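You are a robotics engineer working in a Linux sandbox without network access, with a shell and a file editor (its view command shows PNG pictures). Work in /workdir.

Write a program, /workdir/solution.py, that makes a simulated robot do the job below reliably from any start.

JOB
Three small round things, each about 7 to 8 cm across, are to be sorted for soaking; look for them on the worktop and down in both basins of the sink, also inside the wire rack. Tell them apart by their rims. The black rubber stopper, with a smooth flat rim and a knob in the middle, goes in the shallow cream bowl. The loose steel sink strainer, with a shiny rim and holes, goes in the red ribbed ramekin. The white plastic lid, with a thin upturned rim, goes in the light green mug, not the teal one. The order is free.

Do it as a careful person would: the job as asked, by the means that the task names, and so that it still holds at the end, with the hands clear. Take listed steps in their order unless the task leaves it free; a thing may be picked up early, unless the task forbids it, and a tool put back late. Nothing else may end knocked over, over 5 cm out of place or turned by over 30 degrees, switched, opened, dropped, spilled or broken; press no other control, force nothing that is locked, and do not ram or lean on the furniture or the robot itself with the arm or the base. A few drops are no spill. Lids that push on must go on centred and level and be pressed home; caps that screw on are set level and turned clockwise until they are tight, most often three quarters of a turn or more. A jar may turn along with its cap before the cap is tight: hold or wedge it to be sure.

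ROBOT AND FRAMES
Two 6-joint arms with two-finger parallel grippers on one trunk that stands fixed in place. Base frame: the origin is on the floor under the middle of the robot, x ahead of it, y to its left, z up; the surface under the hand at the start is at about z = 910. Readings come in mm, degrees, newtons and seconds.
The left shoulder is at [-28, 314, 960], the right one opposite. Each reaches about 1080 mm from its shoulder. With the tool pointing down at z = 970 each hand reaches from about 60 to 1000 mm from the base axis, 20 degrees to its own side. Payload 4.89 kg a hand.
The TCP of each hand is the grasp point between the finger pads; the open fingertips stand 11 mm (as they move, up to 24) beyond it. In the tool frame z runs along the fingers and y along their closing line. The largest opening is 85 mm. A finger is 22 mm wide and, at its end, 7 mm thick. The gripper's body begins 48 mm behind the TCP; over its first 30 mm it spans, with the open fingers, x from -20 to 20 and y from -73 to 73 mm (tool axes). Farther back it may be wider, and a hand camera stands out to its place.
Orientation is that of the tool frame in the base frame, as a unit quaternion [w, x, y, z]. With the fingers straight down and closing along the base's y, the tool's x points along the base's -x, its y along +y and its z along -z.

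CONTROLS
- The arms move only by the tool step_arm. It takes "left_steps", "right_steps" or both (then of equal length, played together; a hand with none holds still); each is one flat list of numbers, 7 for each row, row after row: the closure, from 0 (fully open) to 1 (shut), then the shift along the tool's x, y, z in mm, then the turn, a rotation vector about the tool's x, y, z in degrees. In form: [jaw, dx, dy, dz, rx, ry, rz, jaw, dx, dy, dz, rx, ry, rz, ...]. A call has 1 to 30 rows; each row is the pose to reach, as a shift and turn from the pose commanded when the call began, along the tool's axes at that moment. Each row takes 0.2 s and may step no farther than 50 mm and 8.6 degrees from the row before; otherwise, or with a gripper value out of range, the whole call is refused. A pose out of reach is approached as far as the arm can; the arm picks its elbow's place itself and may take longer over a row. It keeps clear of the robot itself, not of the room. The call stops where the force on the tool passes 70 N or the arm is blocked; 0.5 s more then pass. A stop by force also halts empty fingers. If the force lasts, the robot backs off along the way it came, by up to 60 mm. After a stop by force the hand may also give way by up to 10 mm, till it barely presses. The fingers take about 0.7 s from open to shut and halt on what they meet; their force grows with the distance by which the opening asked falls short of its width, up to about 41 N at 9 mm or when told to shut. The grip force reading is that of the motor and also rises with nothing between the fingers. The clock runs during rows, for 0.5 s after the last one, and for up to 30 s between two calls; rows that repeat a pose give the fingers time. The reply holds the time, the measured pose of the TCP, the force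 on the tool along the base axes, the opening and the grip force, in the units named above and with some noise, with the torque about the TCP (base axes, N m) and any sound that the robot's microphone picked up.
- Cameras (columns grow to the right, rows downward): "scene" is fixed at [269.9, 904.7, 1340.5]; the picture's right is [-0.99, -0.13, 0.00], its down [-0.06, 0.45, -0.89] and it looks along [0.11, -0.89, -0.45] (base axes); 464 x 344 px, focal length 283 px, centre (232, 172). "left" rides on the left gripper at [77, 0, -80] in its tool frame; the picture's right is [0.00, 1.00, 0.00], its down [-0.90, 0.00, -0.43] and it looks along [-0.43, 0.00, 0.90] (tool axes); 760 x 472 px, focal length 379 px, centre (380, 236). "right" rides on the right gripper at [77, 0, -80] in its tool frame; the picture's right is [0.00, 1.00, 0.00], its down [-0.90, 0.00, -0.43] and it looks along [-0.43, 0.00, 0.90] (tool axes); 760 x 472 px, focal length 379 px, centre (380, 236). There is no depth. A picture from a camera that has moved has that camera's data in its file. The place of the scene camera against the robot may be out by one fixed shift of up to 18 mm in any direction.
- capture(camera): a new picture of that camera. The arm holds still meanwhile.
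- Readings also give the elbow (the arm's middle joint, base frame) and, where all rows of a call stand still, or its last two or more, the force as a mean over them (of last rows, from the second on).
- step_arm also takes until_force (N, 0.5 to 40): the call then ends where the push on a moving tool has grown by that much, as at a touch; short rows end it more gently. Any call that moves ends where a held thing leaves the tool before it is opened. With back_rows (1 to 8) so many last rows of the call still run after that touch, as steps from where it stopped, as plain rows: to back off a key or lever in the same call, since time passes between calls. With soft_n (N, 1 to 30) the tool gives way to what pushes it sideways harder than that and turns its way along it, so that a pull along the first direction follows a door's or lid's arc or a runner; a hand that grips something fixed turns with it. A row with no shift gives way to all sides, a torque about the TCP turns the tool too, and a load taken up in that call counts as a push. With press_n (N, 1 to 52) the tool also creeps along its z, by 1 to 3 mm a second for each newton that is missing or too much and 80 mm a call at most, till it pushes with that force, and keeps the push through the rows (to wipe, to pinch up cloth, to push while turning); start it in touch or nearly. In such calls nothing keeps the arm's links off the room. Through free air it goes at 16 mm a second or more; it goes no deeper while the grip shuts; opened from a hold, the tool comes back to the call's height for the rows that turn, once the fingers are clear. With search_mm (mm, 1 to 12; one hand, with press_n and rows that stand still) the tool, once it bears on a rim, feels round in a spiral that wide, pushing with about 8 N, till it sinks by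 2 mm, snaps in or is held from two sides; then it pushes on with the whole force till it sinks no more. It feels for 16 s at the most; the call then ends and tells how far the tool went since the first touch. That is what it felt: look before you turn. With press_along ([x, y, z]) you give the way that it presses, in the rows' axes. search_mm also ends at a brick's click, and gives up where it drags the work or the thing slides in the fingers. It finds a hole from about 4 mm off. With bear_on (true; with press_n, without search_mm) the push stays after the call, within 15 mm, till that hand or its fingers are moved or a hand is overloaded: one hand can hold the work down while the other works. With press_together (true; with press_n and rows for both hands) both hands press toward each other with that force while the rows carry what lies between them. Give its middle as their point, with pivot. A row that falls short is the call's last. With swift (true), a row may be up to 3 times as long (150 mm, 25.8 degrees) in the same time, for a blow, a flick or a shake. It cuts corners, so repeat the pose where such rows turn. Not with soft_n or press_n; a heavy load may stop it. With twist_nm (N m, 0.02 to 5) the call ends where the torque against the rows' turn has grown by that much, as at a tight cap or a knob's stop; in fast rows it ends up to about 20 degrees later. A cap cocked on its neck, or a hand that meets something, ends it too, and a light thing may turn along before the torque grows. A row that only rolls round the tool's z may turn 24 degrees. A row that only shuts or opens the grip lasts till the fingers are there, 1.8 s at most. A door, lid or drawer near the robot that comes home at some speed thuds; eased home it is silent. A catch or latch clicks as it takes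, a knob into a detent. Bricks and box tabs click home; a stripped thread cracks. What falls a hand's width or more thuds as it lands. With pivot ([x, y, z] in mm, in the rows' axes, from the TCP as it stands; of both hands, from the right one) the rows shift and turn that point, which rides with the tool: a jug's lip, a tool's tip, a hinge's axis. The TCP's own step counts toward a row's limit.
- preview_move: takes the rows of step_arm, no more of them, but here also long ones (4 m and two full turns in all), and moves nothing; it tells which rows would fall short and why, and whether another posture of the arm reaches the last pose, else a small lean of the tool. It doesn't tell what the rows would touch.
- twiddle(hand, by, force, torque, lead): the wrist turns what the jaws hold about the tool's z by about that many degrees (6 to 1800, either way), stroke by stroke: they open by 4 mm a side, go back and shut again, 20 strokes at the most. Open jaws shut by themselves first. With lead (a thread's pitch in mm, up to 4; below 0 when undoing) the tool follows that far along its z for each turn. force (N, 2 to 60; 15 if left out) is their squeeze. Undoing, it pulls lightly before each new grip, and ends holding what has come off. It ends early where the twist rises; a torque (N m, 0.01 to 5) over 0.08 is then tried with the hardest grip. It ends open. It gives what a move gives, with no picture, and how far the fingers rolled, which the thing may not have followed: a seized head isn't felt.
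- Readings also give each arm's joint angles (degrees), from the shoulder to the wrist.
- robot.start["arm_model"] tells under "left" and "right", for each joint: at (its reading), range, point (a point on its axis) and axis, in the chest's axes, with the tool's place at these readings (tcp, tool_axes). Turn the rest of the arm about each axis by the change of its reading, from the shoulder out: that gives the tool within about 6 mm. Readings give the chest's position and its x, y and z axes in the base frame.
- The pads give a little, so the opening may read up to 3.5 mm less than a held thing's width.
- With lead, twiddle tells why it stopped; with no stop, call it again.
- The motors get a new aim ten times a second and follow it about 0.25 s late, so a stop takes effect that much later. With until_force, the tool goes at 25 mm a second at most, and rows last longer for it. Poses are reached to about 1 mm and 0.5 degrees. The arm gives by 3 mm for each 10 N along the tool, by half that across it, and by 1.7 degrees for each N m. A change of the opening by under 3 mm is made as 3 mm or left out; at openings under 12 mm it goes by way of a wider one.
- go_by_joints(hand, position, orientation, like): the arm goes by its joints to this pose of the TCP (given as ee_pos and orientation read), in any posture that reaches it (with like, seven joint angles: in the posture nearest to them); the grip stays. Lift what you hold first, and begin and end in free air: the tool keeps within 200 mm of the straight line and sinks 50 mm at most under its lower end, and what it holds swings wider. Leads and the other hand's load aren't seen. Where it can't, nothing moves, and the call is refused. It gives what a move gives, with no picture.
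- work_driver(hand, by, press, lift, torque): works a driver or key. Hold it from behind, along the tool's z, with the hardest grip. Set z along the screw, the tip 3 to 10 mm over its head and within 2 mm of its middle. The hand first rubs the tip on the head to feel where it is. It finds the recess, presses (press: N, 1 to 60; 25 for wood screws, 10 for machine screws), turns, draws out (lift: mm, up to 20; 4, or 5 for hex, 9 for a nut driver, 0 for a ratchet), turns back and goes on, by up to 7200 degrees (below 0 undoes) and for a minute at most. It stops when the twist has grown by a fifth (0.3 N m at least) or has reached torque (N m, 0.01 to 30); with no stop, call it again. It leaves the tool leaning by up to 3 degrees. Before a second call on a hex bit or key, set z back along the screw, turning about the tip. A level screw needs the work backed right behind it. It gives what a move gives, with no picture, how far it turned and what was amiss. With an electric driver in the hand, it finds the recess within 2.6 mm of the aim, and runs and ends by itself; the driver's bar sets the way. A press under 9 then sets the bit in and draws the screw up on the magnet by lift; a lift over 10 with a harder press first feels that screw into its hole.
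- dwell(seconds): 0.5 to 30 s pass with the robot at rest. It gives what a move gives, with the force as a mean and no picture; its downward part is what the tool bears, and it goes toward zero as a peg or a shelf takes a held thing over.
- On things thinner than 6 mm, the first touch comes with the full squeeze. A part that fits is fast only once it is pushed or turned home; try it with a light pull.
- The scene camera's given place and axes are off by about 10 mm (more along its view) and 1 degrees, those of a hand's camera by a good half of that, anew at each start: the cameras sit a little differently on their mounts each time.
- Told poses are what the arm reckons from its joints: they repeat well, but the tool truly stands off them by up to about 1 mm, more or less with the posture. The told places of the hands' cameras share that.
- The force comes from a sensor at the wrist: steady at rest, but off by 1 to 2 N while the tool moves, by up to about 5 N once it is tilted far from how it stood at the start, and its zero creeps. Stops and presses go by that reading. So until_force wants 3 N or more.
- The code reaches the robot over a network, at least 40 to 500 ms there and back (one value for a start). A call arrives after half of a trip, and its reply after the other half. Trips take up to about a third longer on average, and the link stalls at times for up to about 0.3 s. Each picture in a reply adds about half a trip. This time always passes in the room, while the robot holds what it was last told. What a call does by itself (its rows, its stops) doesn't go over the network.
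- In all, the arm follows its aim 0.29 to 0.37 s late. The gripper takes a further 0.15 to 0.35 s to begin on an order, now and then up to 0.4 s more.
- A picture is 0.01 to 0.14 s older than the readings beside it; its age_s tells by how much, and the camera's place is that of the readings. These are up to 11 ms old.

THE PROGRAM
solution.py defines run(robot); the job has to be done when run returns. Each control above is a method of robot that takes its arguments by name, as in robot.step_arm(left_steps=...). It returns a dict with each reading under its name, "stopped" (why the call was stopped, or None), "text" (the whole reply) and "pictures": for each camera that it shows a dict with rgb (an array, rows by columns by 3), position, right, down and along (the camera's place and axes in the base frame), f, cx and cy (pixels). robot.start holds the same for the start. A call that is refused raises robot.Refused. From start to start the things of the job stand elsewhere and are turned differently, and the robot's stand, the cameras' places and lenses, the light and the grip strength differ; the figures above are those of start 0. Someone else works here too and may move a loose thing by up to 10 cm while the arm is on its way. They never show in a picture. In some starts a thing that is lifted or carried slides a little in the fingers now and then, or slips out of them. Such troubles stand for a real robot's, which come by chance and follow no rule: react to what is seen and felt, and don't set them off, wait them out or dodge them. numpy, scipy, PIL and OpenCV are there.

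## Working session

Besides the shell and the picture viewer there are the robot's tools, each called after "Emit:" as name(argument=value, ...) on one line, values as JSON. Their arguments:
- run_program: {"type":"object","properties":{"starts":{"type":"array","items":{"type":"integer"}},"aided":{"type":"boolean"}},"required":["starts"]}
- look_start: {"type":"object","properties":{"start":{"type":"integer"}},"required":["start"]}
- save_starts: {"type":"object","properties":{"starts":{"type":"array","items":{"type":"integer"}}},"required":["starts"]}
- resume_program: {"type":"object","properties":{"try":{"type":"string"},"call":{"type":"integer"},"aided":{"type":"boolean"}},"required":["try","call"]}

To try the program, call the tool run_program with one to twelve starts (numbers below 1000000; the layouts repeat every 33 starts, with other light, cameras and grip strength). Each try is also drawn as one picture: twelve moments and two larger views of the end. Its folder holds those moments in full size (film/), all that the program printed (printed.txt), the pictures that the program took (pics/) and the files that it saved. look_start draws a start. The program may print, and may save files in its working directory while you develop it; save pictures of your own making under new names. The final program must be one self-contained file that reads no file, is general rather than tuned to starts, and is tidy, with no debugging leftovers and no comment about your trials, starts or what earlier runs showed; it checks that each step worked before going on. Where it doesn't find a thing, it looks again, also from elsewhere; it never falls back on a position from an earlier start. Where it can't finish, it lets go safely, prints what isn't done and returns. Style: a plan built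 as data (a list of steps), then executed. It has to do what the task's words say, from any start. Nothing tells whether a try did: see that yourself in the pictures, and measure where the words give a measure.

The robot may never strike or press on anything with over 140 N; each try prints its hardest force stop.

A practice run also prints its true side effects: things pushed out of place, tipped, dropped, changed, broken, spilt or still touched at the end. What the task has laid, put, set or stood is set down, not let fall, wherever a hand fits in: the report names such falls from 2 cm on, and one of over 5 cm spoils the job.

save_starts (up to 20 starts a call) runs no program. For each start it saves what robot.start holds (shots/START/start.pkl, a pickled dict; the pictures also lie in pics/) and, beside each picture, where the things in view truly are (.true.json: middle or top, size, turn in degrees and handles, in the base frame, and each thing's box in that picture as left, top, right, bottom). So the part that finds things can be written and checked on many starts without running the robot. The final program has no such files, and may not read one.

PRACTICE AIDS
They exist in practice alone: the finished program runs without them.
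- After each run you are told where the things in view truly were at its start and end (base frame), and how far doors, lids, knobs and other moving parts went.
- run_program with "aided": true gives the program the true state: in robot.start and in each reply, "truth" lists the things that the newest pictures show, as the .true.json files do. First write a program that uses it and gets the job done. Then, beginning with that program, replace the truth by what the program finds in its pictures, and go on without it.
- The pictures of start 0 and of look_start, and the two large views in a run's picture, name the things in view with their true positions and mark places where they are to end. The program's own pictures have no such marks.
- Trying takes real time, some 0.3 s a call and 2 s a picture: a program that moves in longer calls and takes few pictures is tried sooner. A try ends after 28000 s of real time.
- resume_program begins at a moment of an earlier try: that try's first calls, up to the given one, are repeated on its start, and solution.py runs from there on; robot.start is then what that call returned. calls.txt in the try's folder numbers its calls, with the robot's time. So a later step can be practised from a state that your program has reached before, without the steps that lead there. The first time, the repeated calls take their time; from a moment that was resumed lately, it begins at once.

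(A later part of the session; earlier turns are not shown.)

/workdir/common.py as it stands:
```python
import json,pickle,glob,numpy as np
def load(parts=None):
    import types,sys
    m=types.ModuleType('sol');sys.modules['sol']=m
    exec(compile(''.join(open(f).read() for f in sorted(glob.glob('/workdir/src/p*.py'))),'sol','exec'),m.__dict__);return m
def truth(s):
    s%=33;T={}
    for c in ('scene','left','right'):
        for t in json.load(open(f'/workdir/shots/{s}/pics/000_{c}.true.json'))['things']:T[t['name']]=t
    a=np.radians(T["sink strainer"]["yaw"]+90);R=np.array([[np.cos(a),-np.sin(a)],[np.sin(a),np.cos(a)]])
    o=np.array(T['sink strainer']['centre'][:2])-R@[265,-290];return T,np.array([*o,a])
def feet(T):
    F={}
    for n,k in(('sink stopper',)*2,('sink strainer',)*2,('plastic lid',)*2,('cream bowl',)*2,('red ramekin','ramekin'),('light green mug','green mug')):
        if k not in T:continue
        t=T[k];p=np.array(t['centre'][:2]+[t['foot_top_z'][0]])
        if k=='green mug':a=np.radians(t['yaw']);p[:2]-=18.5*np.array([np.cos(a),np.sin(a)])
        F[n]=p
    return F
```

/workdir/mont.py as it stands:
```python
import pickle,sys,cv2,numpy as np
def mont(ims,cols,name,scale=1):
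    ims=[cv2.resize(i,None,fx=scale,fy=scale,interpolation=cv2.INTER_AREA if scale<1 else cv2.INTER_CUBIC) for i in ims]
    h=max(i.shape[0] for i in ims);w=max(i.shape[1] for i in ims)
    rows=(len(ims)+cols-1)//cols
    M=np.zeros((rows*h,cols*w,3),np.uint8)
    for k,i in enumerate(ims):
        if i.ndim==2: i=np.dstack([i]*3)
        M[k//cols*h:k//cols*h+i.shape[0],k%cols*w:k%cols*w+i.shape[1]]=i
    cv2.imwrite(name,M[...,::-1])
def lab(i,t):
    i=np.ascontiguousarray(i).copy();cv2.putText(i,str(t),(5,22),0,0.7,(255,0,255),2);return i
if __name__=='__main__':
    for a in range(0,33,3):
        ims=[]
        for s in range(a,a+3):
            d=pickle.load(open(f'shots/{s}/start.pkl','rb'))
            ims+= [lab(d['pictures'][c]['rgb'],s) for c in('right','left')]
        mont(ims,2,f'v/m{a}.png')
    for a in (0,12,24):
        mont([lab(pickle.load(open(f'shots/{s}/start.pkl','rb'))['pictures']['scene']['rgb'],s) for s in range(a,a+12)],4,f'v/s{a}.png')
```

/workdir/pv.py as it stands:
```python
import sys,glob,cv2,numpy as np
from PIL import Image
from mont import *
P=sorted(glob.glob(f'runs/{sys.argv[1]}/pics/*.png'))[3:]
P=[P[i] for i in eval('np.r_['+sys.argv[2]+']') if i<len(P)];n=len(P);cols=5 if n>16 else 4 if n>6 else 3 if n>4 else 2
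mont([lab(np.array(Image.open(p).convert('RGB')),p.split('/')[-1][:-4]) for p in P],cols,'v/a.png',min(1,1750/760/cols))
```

```bash
cd /workdir && cat src/p6*.py
```

```text
# ---------------------------------------------------------------- the job

class Sorter(Body):
    """Carries out the steps of the plan."""

    def __init__(self, robot):
        super().__init__(robot)
        self.survey_views = []
        self.last_seen = {}     # thing or dish -> where it was before it went missing
        self.hints = []         # (score, thing or dish, foot) of what looked somewhat like it
        self.sorted = {}        # thing -> the dish in which it has been seen

    # -- getting to know the room

    def find_sink(self):
        """Place the sink roughly from the first pictures."""
        pictures = self.robot.start["pictures"]
        self.room.set_sink(spot_sink([View(pictures[name], self.arms.get(name)) for name in pictures]))

    def take_views(self, arm, sights):
        for target, distance, slant, spin in sights:
            try:
                yield self.look_at(arm, self.room.to_base(target), distance, slant, spin)
            except NoWay as trouble:
                print(trouble)

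    def calibrate(self, hand, sights):
        """Find how a hand's camera sits on its mount, and how it shows the worktop's colour."""
        arm, views = self.arms[hand], []
        self.make_way_for(arm)
        for view in self.take_views(arm, sights):
            views.append(view)
            if len(views) >= 4 and fit_mount(arm, views, self.room):
                break
        else:
            print(f"the {hand} camera's views do not agree well")
        if views:
            arm.white = worktop_colour(views, self.room)
        self.survey_views += views

    def place_sink(self, margin):
        """Place the sink anew from all the views so far."""
        self.room.set_sink(fit_sink(self.survey_views, self.room.sink))
        self.room.margin = margin

    def survey(self, hand, sights):
        arm = self.arms[hand]
        self.make_way_for(arm)
        self.survey_views += self.take_views(arm, sights)

    def map_room(self, items):
        """Note where the survey shows the things and dishes, and what else fills the rack."""
        for item in items:
            self.spot(item, self.survey_views)
        in_rack = [foot for foot in self.room.places.values() if foot[2] == RACK_FLOOR]
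        self.room.rack_load = carve_rack(self.survey_views, self.room, in_rack)

    def spot(self, item, views, near=None, within=0):
        """Note the item's place if one of the views shows it."""
        score, foot = max((detect(item, view, self.room, near, within) for view in views),
                          key=lambda found: found[0], default=(0, None))
        if score >= SIGNS[item].least:
            self.room.places[item] = foot
        elif score >= 0.5 * SIGNS[item].least:
            self.hints.append((score, item, foot))
        return score >= SIGNS[item].least

    def arms_by_nearness(self, point):
        return sorted(self.arms.values(), key=lambda arm: norm(arm.base - point))

    def look_for(self, item, sights, rank=0):
        """Look through the sights with the nearer arm (rank 0) or the other, till the item shows."""
        for sight in sights:
            if isinstance(item, Thing) or sight[0][2] == WORKTOP:
                arm = self.arms_by_nearness(self.room.to_base(sight[0]))[rank]
                self.make_way_for(arm)
                if self.spot(item, self.take_views(arm, [sight])):
                    return True
        return False

    def sights_round(self, place):
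        below = (*self.room.to_sink(place)[:2], self.room.zone_floor(place))
        return [(below, 380, (0, 0), None), (below, 330, (0.2, -0.3), None)]

    def hinted_sights(self, item):
        """Close sights of the places that looked most like the item."""
        for _ in range(3):
            hints = [hint for hint in self.hints if hint[1] is item]
            if hints:
                foot = max(hints, key=lambda hint: hint[0])[2]
                yield (*self.room.to_sink(foot)[:2], self.room.zone_floor(foot)), 210, (0, 0), None
                self.hints = [hint for hint in self.hints if hint[1] is not item or norm(hint[2] - foot) > 30]

    def search(self, item):
        """Look for a thing or dish: round where it last was, then everywhere, with either arm."""
        nearby = self.sights_round(self.last_seen[item]) if item in self.last_seen else []
        middle = (nearby + SEARCH_SIGHTS)[0][0]
        everywhere = sorted(SEARCH_SIGHTS, key=lambda sight: norm(np.subtract(sight[0], middle)))
        for rank, sights in itertools.product((0, 1), (nearby, everywhere[:4], everywhere[4:])):
            if self.look_for(item, sights, rank) or self.look_for(item, self.hinted_sights(item)):
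                return
        raise Hopeless(f"the {item.name} is nowhere to be seen")

    def look_again(self, arm, item, within=125):
        """Measure an item's place anew from where the hand is; tell how far off it was."""
        before = self.room.places[item]
        confirmed = norm(before - self.last_seen.get(item, np.inf * np.ones(3))) < 5    # by another view
        if not (self.spot(item, [self.look(arm)], before, within) or confirmed):
            raise Lost(item, before, "is not where it was")
        return norm(self.room.places[item] - before)

    # -- choosing the way

    def seat_in(self, dish):
        return self.room.places[dish] + dish.seat_z * UP

    def bare_spots(self, thing):
        """Free places on the worktop, the roomiest first."""
        local = level_grid((WORKTOP_FRONT + 60, 340), (-1050, 600), WORKTOP, 30).reshape(-1, 3)
        spots = self.room.to_base(local)
        space = np.minimum(worktop_inset(local), 130)
        for item, foot in self.room.places.items():
            if item is not thing:
                space = np.minimum(space, norm(spots - foot) - item.radius - item.handle - 25)
        for i in np.argsort(0.05 * norm(spots - self.room.places[thing]) - space):
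            if space[i] > thing.radius + 15 and is_bare(spots[i], self.survey_views):
                yield spots[i]

    def choose_leg(self, thing, dish):
        """The arm that takes the thing next, and a spot to leave it on if the dish is too far."""
        room, foot, seat = self.room.without(thing, arms=True), self.room.places[thing], self.seat_in(dish)

        def best_arm(start, end, narrow):
            costs = [plan_grip(arm, room, thing, start, end, narrow).cost for arm in self.arms.values()]
            return min(costs), list(self.arms.values())[int(np.argmin(costs))]

        cost, arm = best_arm(foot, seat, dish.narrow)
        legs, tried = [(cost, arm, None)], []
        for spot in self.bare_spots(thing):
            if len(tried) > 20 or min(leg[0] for leg in legs) < 70 + 8 * len(tried):
                break
            if all(norm(spot - other) > 80 for other in tried + [foot]):
                tried.append(spot)
                first, arm = best_arm(foot, spot, False)
                if first < np.inf:
                    legs.append((max(first, best_arm(spot, seat, dish.narrow)[0]) + 30, arm, spot))
        cost, arm, spot = min(legs, key=lambda leg: leg[0])
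        if cost == np.inf:
            raise Lost(thing, foot, "cannot be reached where it seems to be")
        return arm, spot

    # -- handling

    def take(self, arm, thing, seat, narrow):
        """Grip and lift a thing in a way that lets it be put on the seat."""
        self.set_gap(arm, thing.opening)
        room, axes, shift = self.room.without(thing), None, np.inf
        for _ in range(6):
            reach = plan_grip(arm, room, thing, self.room.places[thing], seat, narrow, axes)
            if reach.cost == np.inf:
                raise Trouble(f"the {arm.name} hand cannot get at the {thing.name}")
            if shift < 3 and np.allclose(axes, reach.axes):
                break
            axes = reach.axes
            self.go_to(arm, reach.tcp + reach.way_out, axes)
            shift = self.look_again(arm, thing)
        else:
            raise Trouble(f"the {thing.name} shows at a new place each time")
        aside = self.room.way_from_under(thing)
        self.feel_towards(arm, reach.tcp, axes)
        if norm(reach.tcp - arm.tcp) < 12:
            self.set_gap(arm, thing.squeeze)
            if thing.squeeze + 3 < arm.gap < thing.width + 6:
                middle = (self.room.places.pop(thing) + thing.grip_z * UP - arm.tcp) @ arm.axes
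                arm.hold = Hold(thing, middle * [1, 0, 1] - thing.grip_z * arm.axes[2], arm.axes.T)
        if not arm.hold:
            arm.misses.append((reach.tcp, axes))
            self.set_gap(arm, thing.opening)
        elif aside.any():
            self.feel_towards(arm, arm.tcp + aside + 3 * UP)
        stopped = self.go_straight(arm, arm.tcp + reach.way_out, None, 12.0)
        if not arm.hold:
            raise Trouble(f"the fingers missed the {thing.name}")
        if stopped:
            raise Trouble(f"the {thing.name} is caught ({stopped})")

    def let_go(self, arm, reach, leeway=28, narrow=False):
        """Lower the held thing to the touch and open the fingers, if the touch comes where it should."""
        thing = arm.hold.thing
        touched = self.feel_towards(arm, reach.tcp - 14 * UP, reach.axes, 3.5)
        if touched and arm.tcp[2] < reach.tcp[2] + leeway:
            if narrow:
                self.go_straight(arm, np.maximum(arm.tcp + UP, reach.tcp * UP + arm.tcp * (1 - UP)))
            arm.hold = None
            self.set_gap(arm, thing.opening)
        self.go_straight(arm, reach.tcp + reach.way_out, None, 15.0)
        return arm.hold is None

    def put_down(self, arm, spot):
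        thing = arm.hold.thing
        reach = plan_release(arm, self.room, spot, False)
        self.go_to(arm, reach.tcp + reach.way_out, reach.axes)
        if not self.let_go(arm, reach):
            raise NoWay(f"something is in the way of the {thing.name}")
        self.room.places[thing] = spot

    def put_in(self, arm, dish):
        """Look at the dish past the held thing until its place is sure, then put the thing in."""
        thing, shift = arm.hold.thing, np.inf
        for _ in range(8):
            reach = plan_release(arm, self.room, self.seat_in(dish), dish.narrow)
            if shift < 3:
                self.go_to(arm, reach.tcp + reach.way_out, reach.axes)
                if self.let_go(arm, reach, dish.leeway, dish.narrow):
                    self.last_seen.pop(thing, None)
                    return
            self.go_to(arm, reach.tcp + reach.way_out - 40 * reach.axes[:, 0], reach.axes)
            shift = self.look_again(arm, dish)
        raise Trouble(f"the {thing.name} does not settle in the {dish.name}")

    def free_hand(self, arm):
        """Set whatever the hand holds down on the worktop."""
        thing = arm.hold.thing
        self.room.places[thing] = arm.tcp
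        spots = list(itertools.islice(self.bare_spots(thing), 60))[::4]
        del self.room.places[thing]
        for spot in spots:
            try:
                return self.put_down(arm, spot)
            except NoWay:
                continue
        raise Trouble(f"there is no place for the {thing.name}")

    def lies_in(self, thing, dish):
        """Look into the dish, from other sides too if need be."""
        for slant in ((0, 0), (0.15, 0.15), (0.15, -0.15)):
            arm = self.arms_by_nearness(self.room.places[dish])[0]
            self.make_way_for(arm)
            view = self.look_at(arm, self.room.places[dish] + dish.height * UP, 270, slant)
            if not self.spot(dish, [view], self.room.places[dish], 125):
                raise Lost(dish, self.room.places[dish], "is not where it was")
            if inside_contrast(thing, dish, view, self.room) >= 1:
                return True
        return False

    def sort(self, thing, dish):
        """Bring a thing into its dish, and see that it lies there."""
        forms = [thing, UPTURNED[thing]] if thing in UPTURNED else [thing]
        for form in forms:
            try:
                self.persist(form, dish)
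                self.last_seen.pop(thing, None)
                self.sorted[thing] = dish
                return
            except Hopeless as trouble:
                place = self.room.places.pop(form, self.last_seen.get(form))
                if form is forms[-1] or isinstance(trouble, Blocked) or place is None:
                    raise
                print(trouble)
                self.last_seen[forms[-1]] = place

    def persist(self, thing, dish):
        """Try again and again, whatever happens on the way."""
        for _ in range(ATTEMPTS):
            try:
                if self.advance(thing, dish):
                    return
            except Lost as lost:
                print(lost)
                self.room.places.pop(lost.item, None)
                self.last_seen[lost.item] = lost.place
            except Hopeless:
                raise
            except Trouble as trouble:
                print(trouble)
        raise Hopeless(f"the {thing.name} would not go in")

    def advance(self, thing, dish):
        """Take the thing one leg further from whatever state it is in; True once it is in."""
        carrier = next((arm for arm in self.arms.values() if arm.hold), None)
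        if dish not in self.room.places:
            self.search(dish)
            if carrier and carrier.hold.thing is thing:
                self.make_way_for(carrier)
                self.put_in(carrier, dish)
        if carrier and carrier.hold:
            self.free_hand(carrier)
        if thing not in self.room.places:
            astray = thing in self.last_seen
            if not (astray and self.look_for(thing, self.sights_round(self.last_seen[thing]))):
                if self.lies_in(thing, dish):
                    return True
                self.last_seen.setdefault(thing, self.room.places[dish])
                self.search(thing)
        arm, spot = self.choose_leg(thing, dish)
        self.make_way_for(arm)
        if spot is None:
            self.take(arm, thing, self.seat_in(dish), dish.narrow)
            self.put_in(arm, dish)
        else:
            self.take(arm, thing, spot, False)
            self.put_down(arm, spot)
        return False

    def review(self):
        """Look into every dish once more, and put right what is no longer so."""
        for thing, dish in list(self.sorted.items()):
            del self.sorted[thing]
            self.sort(thing, dish)

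    def clear_hands(self):
        for arm in self.arms.values():
            if arm.hold:
                self.free_hand(arm)
            self.park(arm)


def run(robot):
    sorter = Sorter(robot)
    for step, arguments in PLAN:
        try:
            getattr(sorter, step)(**arguments)
        except (Trouble, robot.Refused) as trouble:
            print(f"{step}: {trouble}")
    for step, arguments in PLAN:
        if step == "sort":
            done = "is in" if arguments["thing"] in sorter.sorted else "is NOT in"
            print(f"the {arguments['thing'].name} {done} the {arguments['dish'].name}")
```

```bash
cd /workdir && cat src/p4*.py src/p5*.py
```

```text
# ---------------------------------------------------------------- choosing how to reach

@dataclass
class Reach:
    """A tool pose at a thing or a dish, and the straight way out from it."""
    cost: float
    tcp: np.ndarray
    axes: np.ndarray
    way_out: np.ndarray


def orientations(side_lean, step=15):
    angles = np.array(list(itertools.product(range(0, 360, step), range(-45, 46, 5),
                                             range(-side_lean, side_lean + 1, 5))), float)
    return tool_axes(angles)


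def lean_of(axes):
    return np.degrees(np.arccos(np.clip(-axes[..., 2, 2], -1, 1)))


def tips_drop(axes, gap):
    """How far the fingertips' lowest corner lies below their middle."""
    return 11 * abs(axes[..., 2, 0]) + (gap / 2 + 7.5) * abs(axes[..., 2, 1])


def grip_tcp(thing, foot, axes):
    """The TCP that has the pads on the thing, with the fingertips just clear of what is below."""
    rise = thing.grip_z - thing.tips_z - tips_drop(axes, thing.opening)
    slope = axes[..., 2, 0]
    across = np.sign(slope) * (np.clip(rise / np.maximum(abs(slope), 1e-6), -11, 11) - 11) / 2
    if thing.off_centre:
        across = np.where(slope > 0.01, -1, 1) * thing.off_centre
    along = finger_reach(thing.width) + (rise - across * slope) / axes[..., 2, 2]
    return foot + thing.grip_z * UP - across[..., None] * axes[..., 0] - along[..., None] * axes[..., 2]


def release_tcp(hold, seat, axes, narrow):
    """The TCP that has the held thing on its seat, or the fingertips just over a narrow mouth."""
    thing, upright = hold.thing, axes @ hold.axes[:, 2]
    tcp = seat + thing.height / 2 * (UP - upright) - axes @ hold.foot
    if narrow:
        tips = finger_reach(thing.width) * -axes[..., 2, 2] + tips_drop(axes, thing.width)
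        tcp[..., 2] = seat[2] + tips + 2
    return tcp


def reach_costs(arm, room, tcp, axes, way_out, gap, hold=None):
    """A cost for each pose with its way out: upright and roomy is best; inf if it can't be."""
    shares = np.array([0, 0.15, 0.3, 0.5, 0.75, 1])
    way = tcp[:, None] + shares[:, None] * way_out[:, None]
    postures, allowed = arm.solve(way, np.repeat(axes[:, None], len(shares), 1))
    costs = np.full(len(tcp), np.inf)
    usable = np.flatnonzero(allowed.all(1) & (np.ptp(postures[..., 5], axis=1) < 1))
    usable = usable[arm.clearance(postures[usable, 0], room, gap) > -3]
    for part in np.array_split(usable, len(usable) // 100 + 1) if len(usable) else []:
        free = arm.clearance(postures[part].reshape(-1, 6), room, gap).reshape(len(part), -1)
        outer = arm.clearance(postures[part, -1], room, gap, hold)
        least, pose = free.min(1), np.degrees(postures[part, 0])
        cost = (lean_of(axes[part]) + 5 * np.maximum(12 - least, 0) + np.maximum(25 - outer, 0)
                + 0.04 * abs(pose[:, 5]) + 0.5 * np.maximum(25 - (pose[:, 2] - pose[:, 1]), 0))
        costs[part] = np.where((least > -3) & (outer > 3), cost, np.inf)
    return costs


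def grip_options(arm, room, thing, foot, axes):
    tcp = grip_tcp(thing, foot, axes)
    way_out = -axes[..., 2] * (90 if foot[2] > WORKTOP - 20 else 140)
    costs = reach_costs(arm, room, tcp, axes, way_out, thing.opening)
    for missed_tcp, missed_axes in arm.misses:
        costs += 40 * (norm(tcp - missed_tcp) < 15) * (np.sum(axes * missed_axes, (1, 2)) > 2.75)
    return costs, tcp, way_out


def release_costs(arm, room, thing, seat, narrow, axes):
    """For each way to grip, the cost of the best release at the seat that it allows."""
    tcp = grip_tcp(thing, seat, axes)
    costs = reach_costs(arm, room, tcp + 2 * narrow * UP, axes, 90 * UP + 0 * tcp, thing.opening)
    usable = np.isfinite(costs)
    if not usable.any():
        return costs
    off_level = np.degrees(np.arccos(np.clip(axes[:, 2] @ axes[usable, 2].T, -1, 1)))
    return np.where(off_level <= thing.slack, costs[usable] + 0.8 * off_level, np.inf).min(1)


def plan_grip(arm, room, thing, foot, seat, narrow, keep=None):
    """The best grip that also lets the thing be put on the seat; keep is a favoured one."""
    axes = orientations(thing.side_lean)
    costs, tcp, way_out = grip_options(arm, room, thing, foot, axes)
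    if np.isfinite(costs).any():
        costs = costs + release_costs(arm, room, thing, seat, narrow, axes)
    favour = 0 if keep is None else 8 * np.all(abs(axes - keep) < 1e-6, (1, 2))
    best = np.argmin(costs - favour)
    return Reach(costs[best], tcp[best], axes[best], way_out[best])


def plan_release(arm, room, seat, narrow):
    """The best pose in which to let go of the held thing."""
    hold = arm.hold
    axes = np.concatenate([orientations(hold.thing.side_lean), arm.axes[None]])
    off_level = np.degrees(np.arccos(np.clip(axes[:, 2] @ hold.axes[:, 2], -1, 1)))
    axes, off_level = (values[off_level <= hold.thing.slack] for values in (axes, off_level))
    tcp = release_tcp(hold, seat, axes, narrow)
    costs = reach_costs(arm, room, tcp, axes, 90 * UP + 0 * tcp, hold.thing.opening, hold)
    spin = np.degrees(abs(arm.solve(tcp, axes)[0][:, 5] - arm.posture[5]))
    costs = costs + 1.5 * off_level + 0.08 * spin
    best = np.argmin(costs)
    if costs[best] == np.inf:
        raise NoWay(f"the {arm.name} hand cannot put the {hold.thing.name} there")
    return Reach(costs[best], tcp[best], axes[best], 90 * UP)


def fall_risk(room, feet):
    """How bad it would be if a held thing slipped out over each of these places."""
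    local = room.to_sink(feet)
    over_basin = (local[..., 0] > 0) & (local[..., 1] > 30)
    risk = ramp(worktop_inset(local), 65, 20) * np.where(over_basin, 0.3, 1)
    for item, foot in room.places.items():
        risk = np.maximum(risk, 0.6 * ramp(norm((feet - foot)[..., :2]) - item.radius, 45, 0))
    return risk + 0.12


def carry_vias(arm, goal, room):
    """Postures on the way to the goal that keep a held thing over bare worktop where they can."""
    _, tcp, axes = arm.chain(np.array([arm.posture, goal]))
    start, end = tcp + axes @ arm.hold.foot

    def within_reach(feet):
        share = norm(feet - start) / (norm(feet - start) + norm(feet - end) + 1e-6)
        between = arm.posture + share[:, None] * (goal - arm.posture)
        axes = arm.chain(between)[2]
        postures, usable = arm.solve(feet - axes @ arm.hold.foot, axes)
        usable &= abs(postures - between)[:, 5] < np.pi / 2
        usable &= arm.clearance(postures, room, arm.gap, arm.hold) > room.margin
        return feet[usable], postures[usable]

    stops = np.vstack([start, within_reach(room.to_base(CARRY_SPOTS))[0], end])
    legs = np.linspace(stops[:, None] + 0 * stops, stops + 0 * stops[:, None], 30)
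    lengths = norm(legs[-1] - legs[0])
    costs = fall_risk(room, legs).mean(0) * lengths + 15 * (lengths > 0)
    first, second = np.unravel_index(np.argmin(costs[0, :, None] + costs + costs[:, -1]), costs.shape)
    way = stops[[0, first, second, -1]]
    feet = [np.linspace(a, b, int(np.ceil(norm(b - a) / 160)), endpoint=False) for a, b in zip(way, way[1:])]
    feet = np.vstack(feet)[1:]
    feet = feet[feet[:, 2] > WORKTOP]
    return within_reach(feet)[1] if len(feet) else []


def plan_route(arm, goal, room):
    """Postures that lead to the goal; with a load, by the safer way round if that is free."""
    if arm.hold:
        stops = [arm.posture, *carry_vias(arm, goal, room), goal]
        with contextlib.suppress(NoWay):
            return [via for a, b in zip(stops, stops[1:]) for via in find_route(arm, a, b, room)]
    return find_route(arm, arm.posture, goal, room)


def look_postures(arm, room, target, distance, slant, spin):
    """Postures that show the target above the fingers, best first.

    The view should run along slant (sink frame, per mm of descent), the hand be spun by spin.
    """
    angles = itertools.product(range(0, 360, 15), range(-40, 41, 8), range(-24, 25, 8))
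    axes = np.repeat(tool_axes(list(angles)), 3, 0)
    farther = np.tile([0, 0.2, 0.45], len(axes) // 3)
    ray = axes @ [-0.27, 0, 0.963]
    eye = target - ray * (distance * (1 + farther))[:, None]
    postures, allowed = arm.solve(eye - axes @ [77, 0, -80], axes)
    wanted = room.axes @ [slant[0], slant[1], -1]
    costs = np.degrees(np.arccos(np.clip(ray @ wanted / norm(wanted), -1, 1)))
    costs += 40 * farther + 0.15 * lean_of(axes)
    if spin is None:
        costs += 0.04 * np.degrees(abs(postures[:, 5] - arm.posture[5]) + abs(postures[:, 5]))
    else:
        costs += 0.4 * abs(np.degrees(postures[:, 5]) - spin)
    shares = np.linspace(0, 0.75, 12)[:, None]
    sight = room.furniture_distance(eye[:, None] + shares * (target - eye)[:, None])
    allowed &= np.all(sight > 40 * shares[:, 0], 1)
    order = [i for i in np.argsort(costs) if allowed[i]]
    for first in range(0, len(order), 100):
        some = postures[order[first:first + 100]]
        yield from some[arm.clearance(some, room, arm.gap, arm.hold) > room.margin + 10]


# ---------------------------------------------------------------- moving and looking

class Body:
    """Moves the arms, works the fingers and takes pictures."""
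    ROW_MM, ROW_DEGREES, CALL_ROWS = 35.0, 5.5, 28

    def __init__(self, robot):
        self.robot = robot
        self.arms = {name: Arm(name, robot.start) for name in ("right", "left")}
        self.room = Room(list(self.arms.values()))

    def play(self, arm, poses, **options):
        """Go through tool poses, one a row; tell why the arm was stopped, if it was."""
        for first in range(0, len(poses), self.CALL_ROWS):
            part, rows = poses[first:first + self.CALL_ROWS], []
            for tcp, axes in part + part[-1:] * 2:
                turn = Rotation.from_matrix(arm.axes.T @ axes).as_rotvec(degrees=True)
                rows += [arm.closure, *((tcp - arm.tcp) @ arm.axes), *turn]
            reply = self.robot.step_arm(**{arm.name + "_steps": list(map(float, rows))}, **options)
            arm.read(reply)
            if arm.hold and (arm.gap < arm.hold.thing.squeeze + 3 or "left the tool" in str(reply["stopped"])):
                thing, foot = arm.hold.thing, arm.tcp + arm.axes @ arm.hold.foot
                arm.hold = None
                raise Lost(thing, foot, "slipped out of the fingers")
            if reply["stopped"]:
                return reply["stopped"]
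        return None

    def go_straight(self, arm, tcp, axes=None, row_mm=ROW_MM, **options):
        turn = np.zeros(3) if axes is None else Rotation.from_matrix(arm.axes.T @ axes).as_rotvec()
        count = int(max(norm(tcp - arm.tcp) / row_mm, np.degrees(norm(turn)) / self.ROW_DEGREES)) + 1
        poses = [(arm.tcp + t * (tcp - arm.tcp), arm.axes @ Rotation.from_rotvec(t * turn).as_matrix())
                 for t in np.arange(1, count + 1) / count]
        return self.play(arm, poses, **options)

    def feel_towards(self, arm, tcp, axes=None, force=5.0):
        """Go slowly to a place or to the first touch; True if it touched."""
        return bool(self.go_straight(arm, tcp, axes, 5.0, until_force=force))

    def go_round(self, arm, goal):
        """Go to a posture by a free way."""
        start = arm.posture
        poses = [arm.chain(start)[1:]]
        for via in plan_route(arm, goal, self.room):
            _, tcp, axes = arm.chain(np.linspace(start, via, 40))
            turns = Rotation.from_matrix(np.swapaxes(axes[:-1], 1, 2) @ axes[1:]).magnitude()
            rows = 39 * max(norm(np.diff(tcp, axis=0)).max() / self.ROW_MM,
                            np.degrees(turns.max()) / self.ROW_DEGREES)
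            poses += zip(*arm.chain(np.linspace(start, via, int(np.ceil(rows)) + 1)[1:])[1:])
            start = via
        stopped = self.play(arm, poses)
        if stopped:
            reached = int(np.argmin([norm(tcp - arm.tcp) for tcp, _ in poses]))
            self.go_straight(arm, *poses[max(reached - 2, 0)])
            raise Blocked(f"the {arm.name} arm met something: {stopped}")
        if norm(arm.tcp - poses[-1][0]) > 10:
            raise NoWay(f"the {arm.name} arm fell short")

    def go_to(self, arm, tcp, axes):
        self.go_round(arm, arm.solve(tcp, axes)[0])

    def set_gap(self, arm, gap):
        arm.closure = float(np.clip(1 - gap / 85, 0, 1))
        arm.read(self.robot.step_arm(**{arm.name + "_steps": [arm.closure, 0, 0, 0, 0, 0, 0] * 3}))

    def park(self, arm):
        """Fold an arm up at its own side, high over everything."""
        rests = np.radians([[arm.side * bearing, -28, 55, 90, 0, 0] for bearing in range(50, -21, -10)])
        rest = rests[np.argmax(arm.clearance(rests, self.room, arm.gap) > self.room.margin + 10)]
        if norm((arm.posture - rest) * Arm.TRAVEL) > 30:
            self.go_round(arm, rest)

    def make_way_for(self, arm):
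        for other in self.arms.values():
            if other is not arm:
                self.park(other)

    def look(self, arm):
        return View(self.robot.capture(camera=arm.name)["pictures"][arm.name], arm)

    def look_at(self, arm, target, distance, slant=(0, 0), spin=None):
        """A view of a place, as nearly in the way asked for as the arm can get."""
        postures = look_postures(arm, self.room, target, distance, slant, spin)
        for posture in itertools.islice(postures, 0, 12, 3):
            try:
                self.go_round(arm, posture)
            except NoWay:
                continue
            return self.look(arm)
        raise NoWay(f"the {arm.name} camera cannot get a view of that place")
```

```bash
cd /workdir && cat src/p3*.py; cat build.sh; ls dev; cat replay.py
```

```text
# ---------------------------------------------------------------- finding round things

RED, YELLOW, GREEN = (1, -1.6, 0.6), (0, 1, -1), (-0.5, 1, -0.5)


def ramp(value, low, high):
    return np.clip((value - low) / (high - low), 0, 1)


def in_sight(room, view, local):
    """Which points, in the sink's frame, are near enough and not hidden by the worktop or a dish."""
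    eye, top = room.to_sink(view.camera()[0]), local[..., 2].max()
    seen = norm(local - eye) < 750

    def crossing(z):
        return local + (z - local[..., 2:]) / (eye[2] - local[..., 2:]) * (eye - local)

    for z in (WORKTOP, WORKTOP_UNDERSIDE):
        if top < WORKTOP_UNDERSIDE and eye[2] > z:
            a, b, _ = np.moveaxis(crossing(z), -1, 0)
            seen &= (a > 0) & (a < SINK_LENGTH) & (abs(b) < SINK_HALF_WIDTH)
    for dish, foot in room.places.items():
        mouth = room.to_sink(foot) + dish.height * UP
        if isinstance(dish, Dish) and WORKTOP <= top < mouth[2] - 8:
            seen &= norm(crossing(mouth[2]) - mouth) > dish.radius + 4
    return seen


def levels(view, room, local):
    """The log of the colours at a grid of points, with the worktop's as zero; and which are seen."""
    colour, seen = view.sample(room.to_base(local))
    return np.log((colour + 8) / (view.arm.white + 8)), seen & in_sight(room, view, local)


def edges(level):
    """The strength and twice the direction of the edge at each cell, as one complex number."""
    down, across = np.gradient(blur(level, 0.8), axis=(0, 1))
    return (dot(down, down) - dot(across, across) + 2j * dot(down, across)) / 3


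class Place:
    """What a view shows in level rings round a place where a round thing may stand."""

    def __init__(self, view, room, foot):
        self.view, self.room, self.foot = view, room, foot

    def rings(self, inner, outer, z, count=96):
        radii = np.arange(inner, outer + 0.5)[:, None, None]
        return levels(self.view, self.room, self.room.to_sink(self.foot) + radii * circle(1, count) + z * UP)

    def shades(self, inner, outer, z):
        level, seen = self.rings(inner, outer, z)
        return level[seen] if seen.any() else np.full((1, 3), np.nan)

    def grey(self, inner, outer, z, percent=50):
        return np.percentile(self.shades(inner, outer, z).mean(1), percent)

    def tint(self, weights, inner, outer, z, percent=50):
        return np.percentile(self.shades(inner, outer, z) @ weights, percent)

    def colourful(self, inner, outer, z):
        return np.ptp(np.median(self.shades(inner, outer, z), 0))

    def edge_band(self, inner, outer, z):
        level, seen = self.rings(inner - 2, outer + 2, z, int(np.pi * (inner + outer)))
        return edges(level)[2:-2][seen[2:-2]]

    def roundness(self, inner, outer, z, faint):
        """1 where edges in a band run round the place, -1 where they run out from it."""
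        edge = self.edge_band(inner, outer, z)
        return np.sum(edge.real / (abs(edge) + faint ** 2)) / max(len(edge), 1)

    def roughness(self, inner, outer, z, percent):
        return np.percentile(np.sqrt(abs(np.append(self.edge_band(inner, outer, z), 0))), percent)

    def spokes(self, count, inner, outer, z):
        """How much of the shading round a band repeats so many times."""
        level, seen = self.rings(inner, outer, z, 8 * count)
        grey = level.mean(-1)
        detail = np.clip(grey - ndimage.uniform_filter1d(grey, 8, mode="wrap"), -0.2, 0.2) * seen
        waves = (detail * np.exp(0.25j * np.pi * np.arange(8 * count))).reshape(len(grey), 8, -1)
        return abs(waves.sum((0, 2))).sum() / (abs(detail).sum() + 0.01 * seen.size)


def is_lid(place):
    """A plain white disc, without the worktop's speckles."""
    grey, round_about = place.grey(0, 24, 7), place.grey(36, 46, 0)
    white = max(ramp(grey, -0.7, -0.45), ramp(grey, -1.6, -1.2) * ramp(grey - round_about, 0.4, 0.8))
    plain = ramp(place.roughness(4, 22, 7, 90) * np.exp(grey), 0.035, 0.018)
    return white * plain * ramp(grey - round_about, -0.03, 0.06) * ramp(place.colourful(0, 24, 7), 0.3, 0.18)


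def may_be_drain(place, within=16):
    """On the basin's floor, and either at the drain's place or within a bright ring."""
    a, b, z = place.room.to_sink(place.foot)
    ringed = place.grey(45, 53, 0) > place.grey(59, 67, 0) + 0.2
    return z < RACK_FLOOR - 1 and (ringed or np.hypot(a - DRAIN[0], b - DRAIN[1]) < within)


def is_stopper(place):
    """A black disc with a smooth rim and nothing shiny; only its knob tells it from the drain."""
    grey, round_about = place.grey(22, 38, 6), place.grey(45, 53, 0)
    black = ramp(grey, -1.0, -1.4) * ramp(grey - round_about, -0.1, -0.35)
    black *= ramp(place.tint(GREEN, 28, 38, 6), 0.27, 0.18) * ramp(place.colourful(0, 36, 6), 0.7, 0.45)
    matt = ramp(max(place.grey(24, 36, 6, 85), place.grey(0, 5, 26, 75)) - grey, 1.1, 0.75)
    knob = place.roundness(18, 20, 24, 0.02)
    return black * matt * (ramp(knob, 0.38, 0.5) if may_be_drain(place) else 0.6 + 0.4 * ramp(knob, 0.05, 0.3))


def is_upturned_stopper(place):
    """A plain dark disc."""
    grey = place.grey(10, 37, 24)
    dark = ramp(grey, -0.7, -1.1) * ramp(grey - place.grey(45, 53, 24), -0.1, -0.35)
    plain = ramp(place.roughness(6, 35, 24, 95) * np.exp(grey), 0.025, 0.014)
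    return dark * plain * ramp(place.colourful(0, 36, 24), 0.7, 0.45) * (not may_be_drain(place, 35))


def is_strainer(place):
    """A ring of slots round a dark floor with a shiny pin."""
    slots = ramp(max(place.spokes(16, 26, 31, 9), place.spokes(16, 29, 34, 13)), 0.24, 0.4)
    pin = ramp(place.grey(0, 5, 28, 75) - place.grey(9, 17, 8, 70), 0.3, 0.8)
    return slots * pin * ramp(place.tint(RED, 20, 38, 15, 75), 0.6, 0.3)


def is_bowl(place):
    """Cream right up to its rim."""
    cream = ramp(place.tint(YELLOW, 55, 82, 42) - place.tint(YELLOW, 94, 104, 42, 30), 0.03, 0.08)
    return cream * ramp(place.grey(55, 82, 42, 25), -1.2, -0.8)


def is_ramekin(place):
    """Red at its rim and not within."""
    rim, within = place.tint(RED, 42, 47, 45, 92), place.tint(RED, 30, 38, 45, 90)
    return ramp(rim, 0.15, 0.35) * ramp(within, 0.65, 0.4)


def is_mug(place):
    """Green inside; in teal, blue is as strong as green."""
    green = min(place.tint((-1, 1, 0), 32, 40, 89, 25), 2 * place.tint(YELLOW, 32, 40, 89, 25))
    return ramp(green, 0.05, 0.25)


@dataclass(frozen=True)
class Sign:
    """How an item is known: by a round rim, and by a test of what lies within it."""
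    radius: float
    rise: float
    faint: float       # edges weaker than this hardly count
    test: object
    least: float       # the score that it takes to be sure


SIGNS = {LID: Sign(31, 7, 0.008, is_lid, 0.45), STOPPER: Sign(41, 6, 0.02, is_stopper, 0.42),
         STRAINER: Sign(40, 23, 0.03, is_strainer, 0.33), BOWL: Sign(88, 42, 0.008, is_bowl, 0.35),
         RAMEKIN: Sign(44, 45, 0.02, is_ramekin, 0.3), MUG: Sign(41.5, 89, 0.015, is_mug, 0.36),
         UPTURNED_STOPPER: Sign(40.5, 23, 0.02, is_upturned_stopper, 0.42)}
ZONES = {WORKTOP: ((WORKTOP_FRONT, 600), (-1250, 700)),
         BASIN_FLOOR: ((40, SINK_LENGTH - 40), (40, SINK_HALF_WIDTH - 40)),
         RACK_FLOOR: ((40, SINK_LENGTH - 40), (40 - SINK_HALF_WIDTH, -40))}
# The dishes out of which the fingers can take a thing.
OPEN_DISHES = {LID: [BOWL], STOPPER: [BOWL], STRAINER: [BOWL, RAMEKIN]}


def visible_part(view, room, floor, a_range, b_range):
    """The ranges cut down to what the view shows of a floor; None if it shows none of it."""
    local = level_grid(a_range, b_range, floor + 20, 10)
    if not local.size:
        return None
    seen = view.sample(room.to_base(local))[1] & in_sight(room, view, local)
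    places = local[seen & ((worktop_inset(local) > 0) == (floor >= WORKTOP))]
    return [(column.min() - 10, column.max() + 10) for column in places.T[:2]] if len(places) else None


def rims(sign, view, room, floor, a_range, b_range, count=12):
    """The places on a floor that best show a rim of the sign's size, each with its score."""
    pad = int(sign.radius) + 3
    local = level_grid(*np.add([a_range, b_range], [-pad, pad]), floor + sign.rise, 1)
    level, seen = levels(view, room, local)
    edge = edges(level)
    edge *= seen / (abs(edge) / 2 + blur(abs(edge), 3) + sign.faint ** 2)
    offset = np.add.outer(np.arange(-pad, pad + 1), 1j * np.arange(-pad, pad + 1))
    ring = ramp(abs(abs(offset) - sign.radius), 2, 1)
    ring = ring / ring.sum() * np.exp(2j * np.angle(offset))
    fit = slide(edge.real, ring.real) + slide(edge.imag, ring.imag)
    fit = (fit / np.sqrt(np.maximum(slide(seen, abs(ring)), 0.4)))[pad:-pad, pad:-pad]
    for _ in range(count):
        score, cell = fit.max(), peak(fit)
        if score < 0.15:
            return
        foot = np.array([a_range[0] + cell[0], b_range[0] + cell[1], floor])
        cv2.circle(fit, (round(cell[1]), round(cell[0])), 12, 0, -1)
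        if (worktop_inset(foot) > 0) == (floor >= WORKTOP):
            yield score, room.to_base(foot)


def zones(item, room):
    """Where an item may stand: floors with their ranges, and the room that may hide it there."""
    for floor, ranges in ZONES.items():
        if isinstance(item, Thing) or floor == WORKTOP:
            yield floor, ranges, room.without(item)
    for dish in OPEN_DISHES.get(item, []):
        if dish in room.places:
            play = dish.radius - item.radius + 5
            ranges = [(middle - play, middle + play) for middle in room.to_sink(room.places[dish])[:2]]
            yield WORKTOP + dish.seat_z, ranges, room.without(dish)


def detect(item, view, whole_room, near=None, within=0):
    """The best score for the item in a view, and its foot.

    With near, only places round it count, and that place itself is believed more readily.
    """
    best = 0.0, None
    for floor, ranges, room in zones(item, whole_room):
        if near is not None:
            ranges = [(max(low, middle - within), min(high, middle + within))
                      for (low, high), middle in zip(ranges, room.to_sink(near))]
        ranges = visible_part(view, room, floor, *ranges)
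        for score, foot in rims(SIGNS[item], view, room, floor, *ranges) if ranges else []:
            if near is not None and norm(foot - near) < 10:
                score *= 1.7
            if score > best[0] and not room.kept_out(foot + 10 * UP):
                score *= np.nan_to_num(SIGNS[item].test(Place(view, room, foot)))
                best = max(best, (score, foot), key=lambda found: found[0])
    return best


def worktop_colour(views, room):
    local = level_grid((WORKTOP_FRONT + 15, 400), (-1000, -400), WORKTOP, 5)
    samples = [view.sample(room.to_base(local)) for view in views]
    return np.median(np.vstack([colour[seen] for colour, seen in samples]), 0)


def is_bare(spot, views):
    """Whether the views that show a spot on the worktop show nothing but worktop round it."""
    grid = level_grid((-60, 61), (-60, 61), 0, 2)
    disc, plain = norm(grid) < 52, []
    for view in views:
        colour, seen = view.sample(spot + grid)
        if seen[disc].all():
            plain.append(np.ptp(np.log(blur(colour, 3)[disc] + 8), axis=0).max() < 0.22)
    return bool(plain) and np.mean(plain) > 0.5


# The least contrast of a thing in its dish, over the middle of the floor or along one streak
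# (as when it stands on edge). The lid is pale on a dark floor, the others are dark.
CONTRASTS = {LID: (0.8, 1.45), STOPPER: (-1.5, -1.5), UPTURNED_STOPPER: (-1.5, -1.5), STRAINER: (-1.1, -1.1)}


def inside_contrast(thing, dish, view, room):
    """How clearly a dish's floor shows the thing's shade; 1 or more is a yes."""
    middle, reach = room.to_sink(room.places[dish]), dish.radius - 6
    grid = level_grid((-reach, reach), (-reach, reach), 15, 1)
    level, seen = levels(view, room.without(dish), middle + grid)
    eye, out = room.to_sink(view.camera()[0]) - middle, norm(grid[..., :2])
    mouth = grid + (eye - grid) * (dish.height - 15) / (eye[2] - 15)
    seen &= (norm(mouth[..., :2]) < reach) & (out < reach)
    if not seen[out < 24].any():
        return 0.0
    for_patch, for_streak = np.abs(CONTRASTS[thing])
    shade = blur(level.mean(-1), 1.5) * np.sign(CONTRASTS[thing][0])
    shade -= np.percentile(shade[seen], 4)
    floor = np.where(seen & (out < reach - 6), shade, 0).astype(np.float32)
    ends = np.rint(20 + circle(19, 24)[:, :2]).astype(int).tolist()
    lines = [cv2.line(np.zeros((41, 41), np.uint8), ends[i], ends[i + 12], 1) for i in range(12)]
    streak = max(cv2.erode(floor, line, borderValue=0).max() for line in lines)
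    return max(np.percentile(shade[seen & (out < 24)], 30) / for_patch, streak / for_streak)


def carve_rack(views, room, skip):
    """A distance grid of the rack's load: cells that look coloured or bright from all sides."""
    local = Room.GRID_CORNER + Room.CELL * np.moveaxis(np.indices(Room.GRID_SHAPE), 0, -1)
    local = local.reshape(Room.GRID_SHAPE[0], -1, 3)
    tallest = RACK_TOP + np.clip(80 + 0.75 * outside_rack(local), 5, 80)    # tall things lean on the rim
    solid = (local[..., 2] < tallest) & (room.furniture_distance(room.to_base(local)) > 8)
    for foot in skip:
        solid &= norm(local[..., :2] - room.to_sink(foot)[:2]) > 46
    floor = level_grid((60, 400), (-330, -50), RACK_FLOOR, 4)
    for view in views:
        colour, seen = view.sample(room.to_base(floor))
        if np.mean(seen & in_sight(room, view, floor)) < 0.6:
            continue
        grey = colour[seen & (colour.max(-1) < np.percentile(colour[seen].max(-1), 60))].mean(0)
        level = np.log((blur(view.rgb.astype(np.float32), 1) + 12) / (grey + 12))
        full = (np.ptp(level, axis=-1) > 0.5) | (level.min(-1) > 1.0)
        full = ndimage.binary_opening(ndimage.binary_closing(full), iterations=2)
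        empty = (~full & (view.unhidden() > 0)).astype(np.uint8)
        empty[:4] = empty[-4:] = empty[:, :4] = empty[:, -4:] = 0
        pixels = view.project(room.to_base(local)).astype(np.float32)
        looked_through = cv2.remap(empty, pixels, None, cv2.INTER_NEAREST) > 0
        solid &= ~(looked_through & in_sight(room, view, local))
    solid = ndimage.binary_opening(solid.reshape(Room.GRID_SHAPE))
    outside, inside = ndimage.distance_transform_edt(~solid), ndimage.distance_transform_edt(solid)
    return Room.CELL * np.where(solid, 0.5 - inside, outside - 0.5)


#!/bin/bash
cd /workdir; cat src/p*.py > solution.py
case $1 in dev) cat dev/wrap.py >> solution.py; echo "USE_TRUTH = False; DROPS = ${2:-None}" >> solution.py;; esac
python3 -m py_compile solution.py
base.py
e1.py
e2.py
wrap.py
# replays the survey of an unaided try from its pictures
from common import *
import sys,time
from PIL import Image
from scipy.spatial.transform import Rotation as Ro
S=load();np.set_printoptions(precision=1,suppress=True)
class Rp:
    class Refused(Exception):pass
    def __init__(s,run,st):
        s.start=pickle.load(open(f'shots/{st}/start.pkl','rb'));s.s=dict(s.start);s.P=sorted(glob.glob(f'runs/{run}/pics/*.png'))[3:]
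    def pose(s,h):
        q=s.s[h+'_orientation'];return np.array(s.s[h+'_ee_pos'],float),Ro.from_quat(list(q[1:])+[q[0]]).as_matrix()
    def step_arm(s,left_steps=None,right_steps=None):
        h='left' if left_steps else 'right';r=np.array(left_steps or right_steps).reshape(-1,7)
        p,R=s.pose(h);p=p+R@r[-1,1:4];R=R@Ro.from_rotvec(r[-1,4:],degrees=True).as_matrix();q=Ro.from_matrix(R).as_quat()
        s.s[h+'_ee_pos']=p;s.s[h+'_orientation']=[q[3],*q[:3]];s.s['stopped']=None;return s.s
    def capture(s,camera):
        f=s.P.pop(0);d=json.load(open(f[:-3]+'json'));d['rgb']=np.array(Image.open(f).convert('RGB'));p,R=s.pose(camera)
        print('   pic',f[-14:],'cam off',np.array(d['position'])-(p+R@[77,0,-80]))
        return {'pictures':{camera:d}}
if __name__=='__main__':
    run=sys.argv[1];st=int(run.split('start')[1]);T,k=truth(st);print('true',k*[1,1,57.3])
    so=S.Sorter(Rp(run,st));pr=S.plan_route
    def plan_route(arm,goal,room):
        r=pr(arm,goal,room);P=np.vstack([np.linspace(a,b,40) for a,b in zip([arm.posture]+r,r)])
        tr=room.without(None);tr.set_sink(k);c=arm.clearance(P,tr,arm.gap);i=c.argmin()
        print('   route',arm.name,len(r),'own',arm.clearance(P,room,arm.gap).min().round(),'true',c.min().round(),'at',tr.to_sink(arm.chain(P[i])[1]),np.degrees(P[i]));return r
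    S.plan_route=plan_route
    for step,a in S.PLAN[:6]:
        getattr(so,step)(**a);print(step,so.room.sink*[1,1,57.3],'tap err',(so.room.to_base([303,54,0])-[*k[:2],0])@S.turn_z(k[2])-[303,54,0])
```

```bash
cd /workdir && python3 pv.py 024_start2033 21:41
```

```text
(no output)
```

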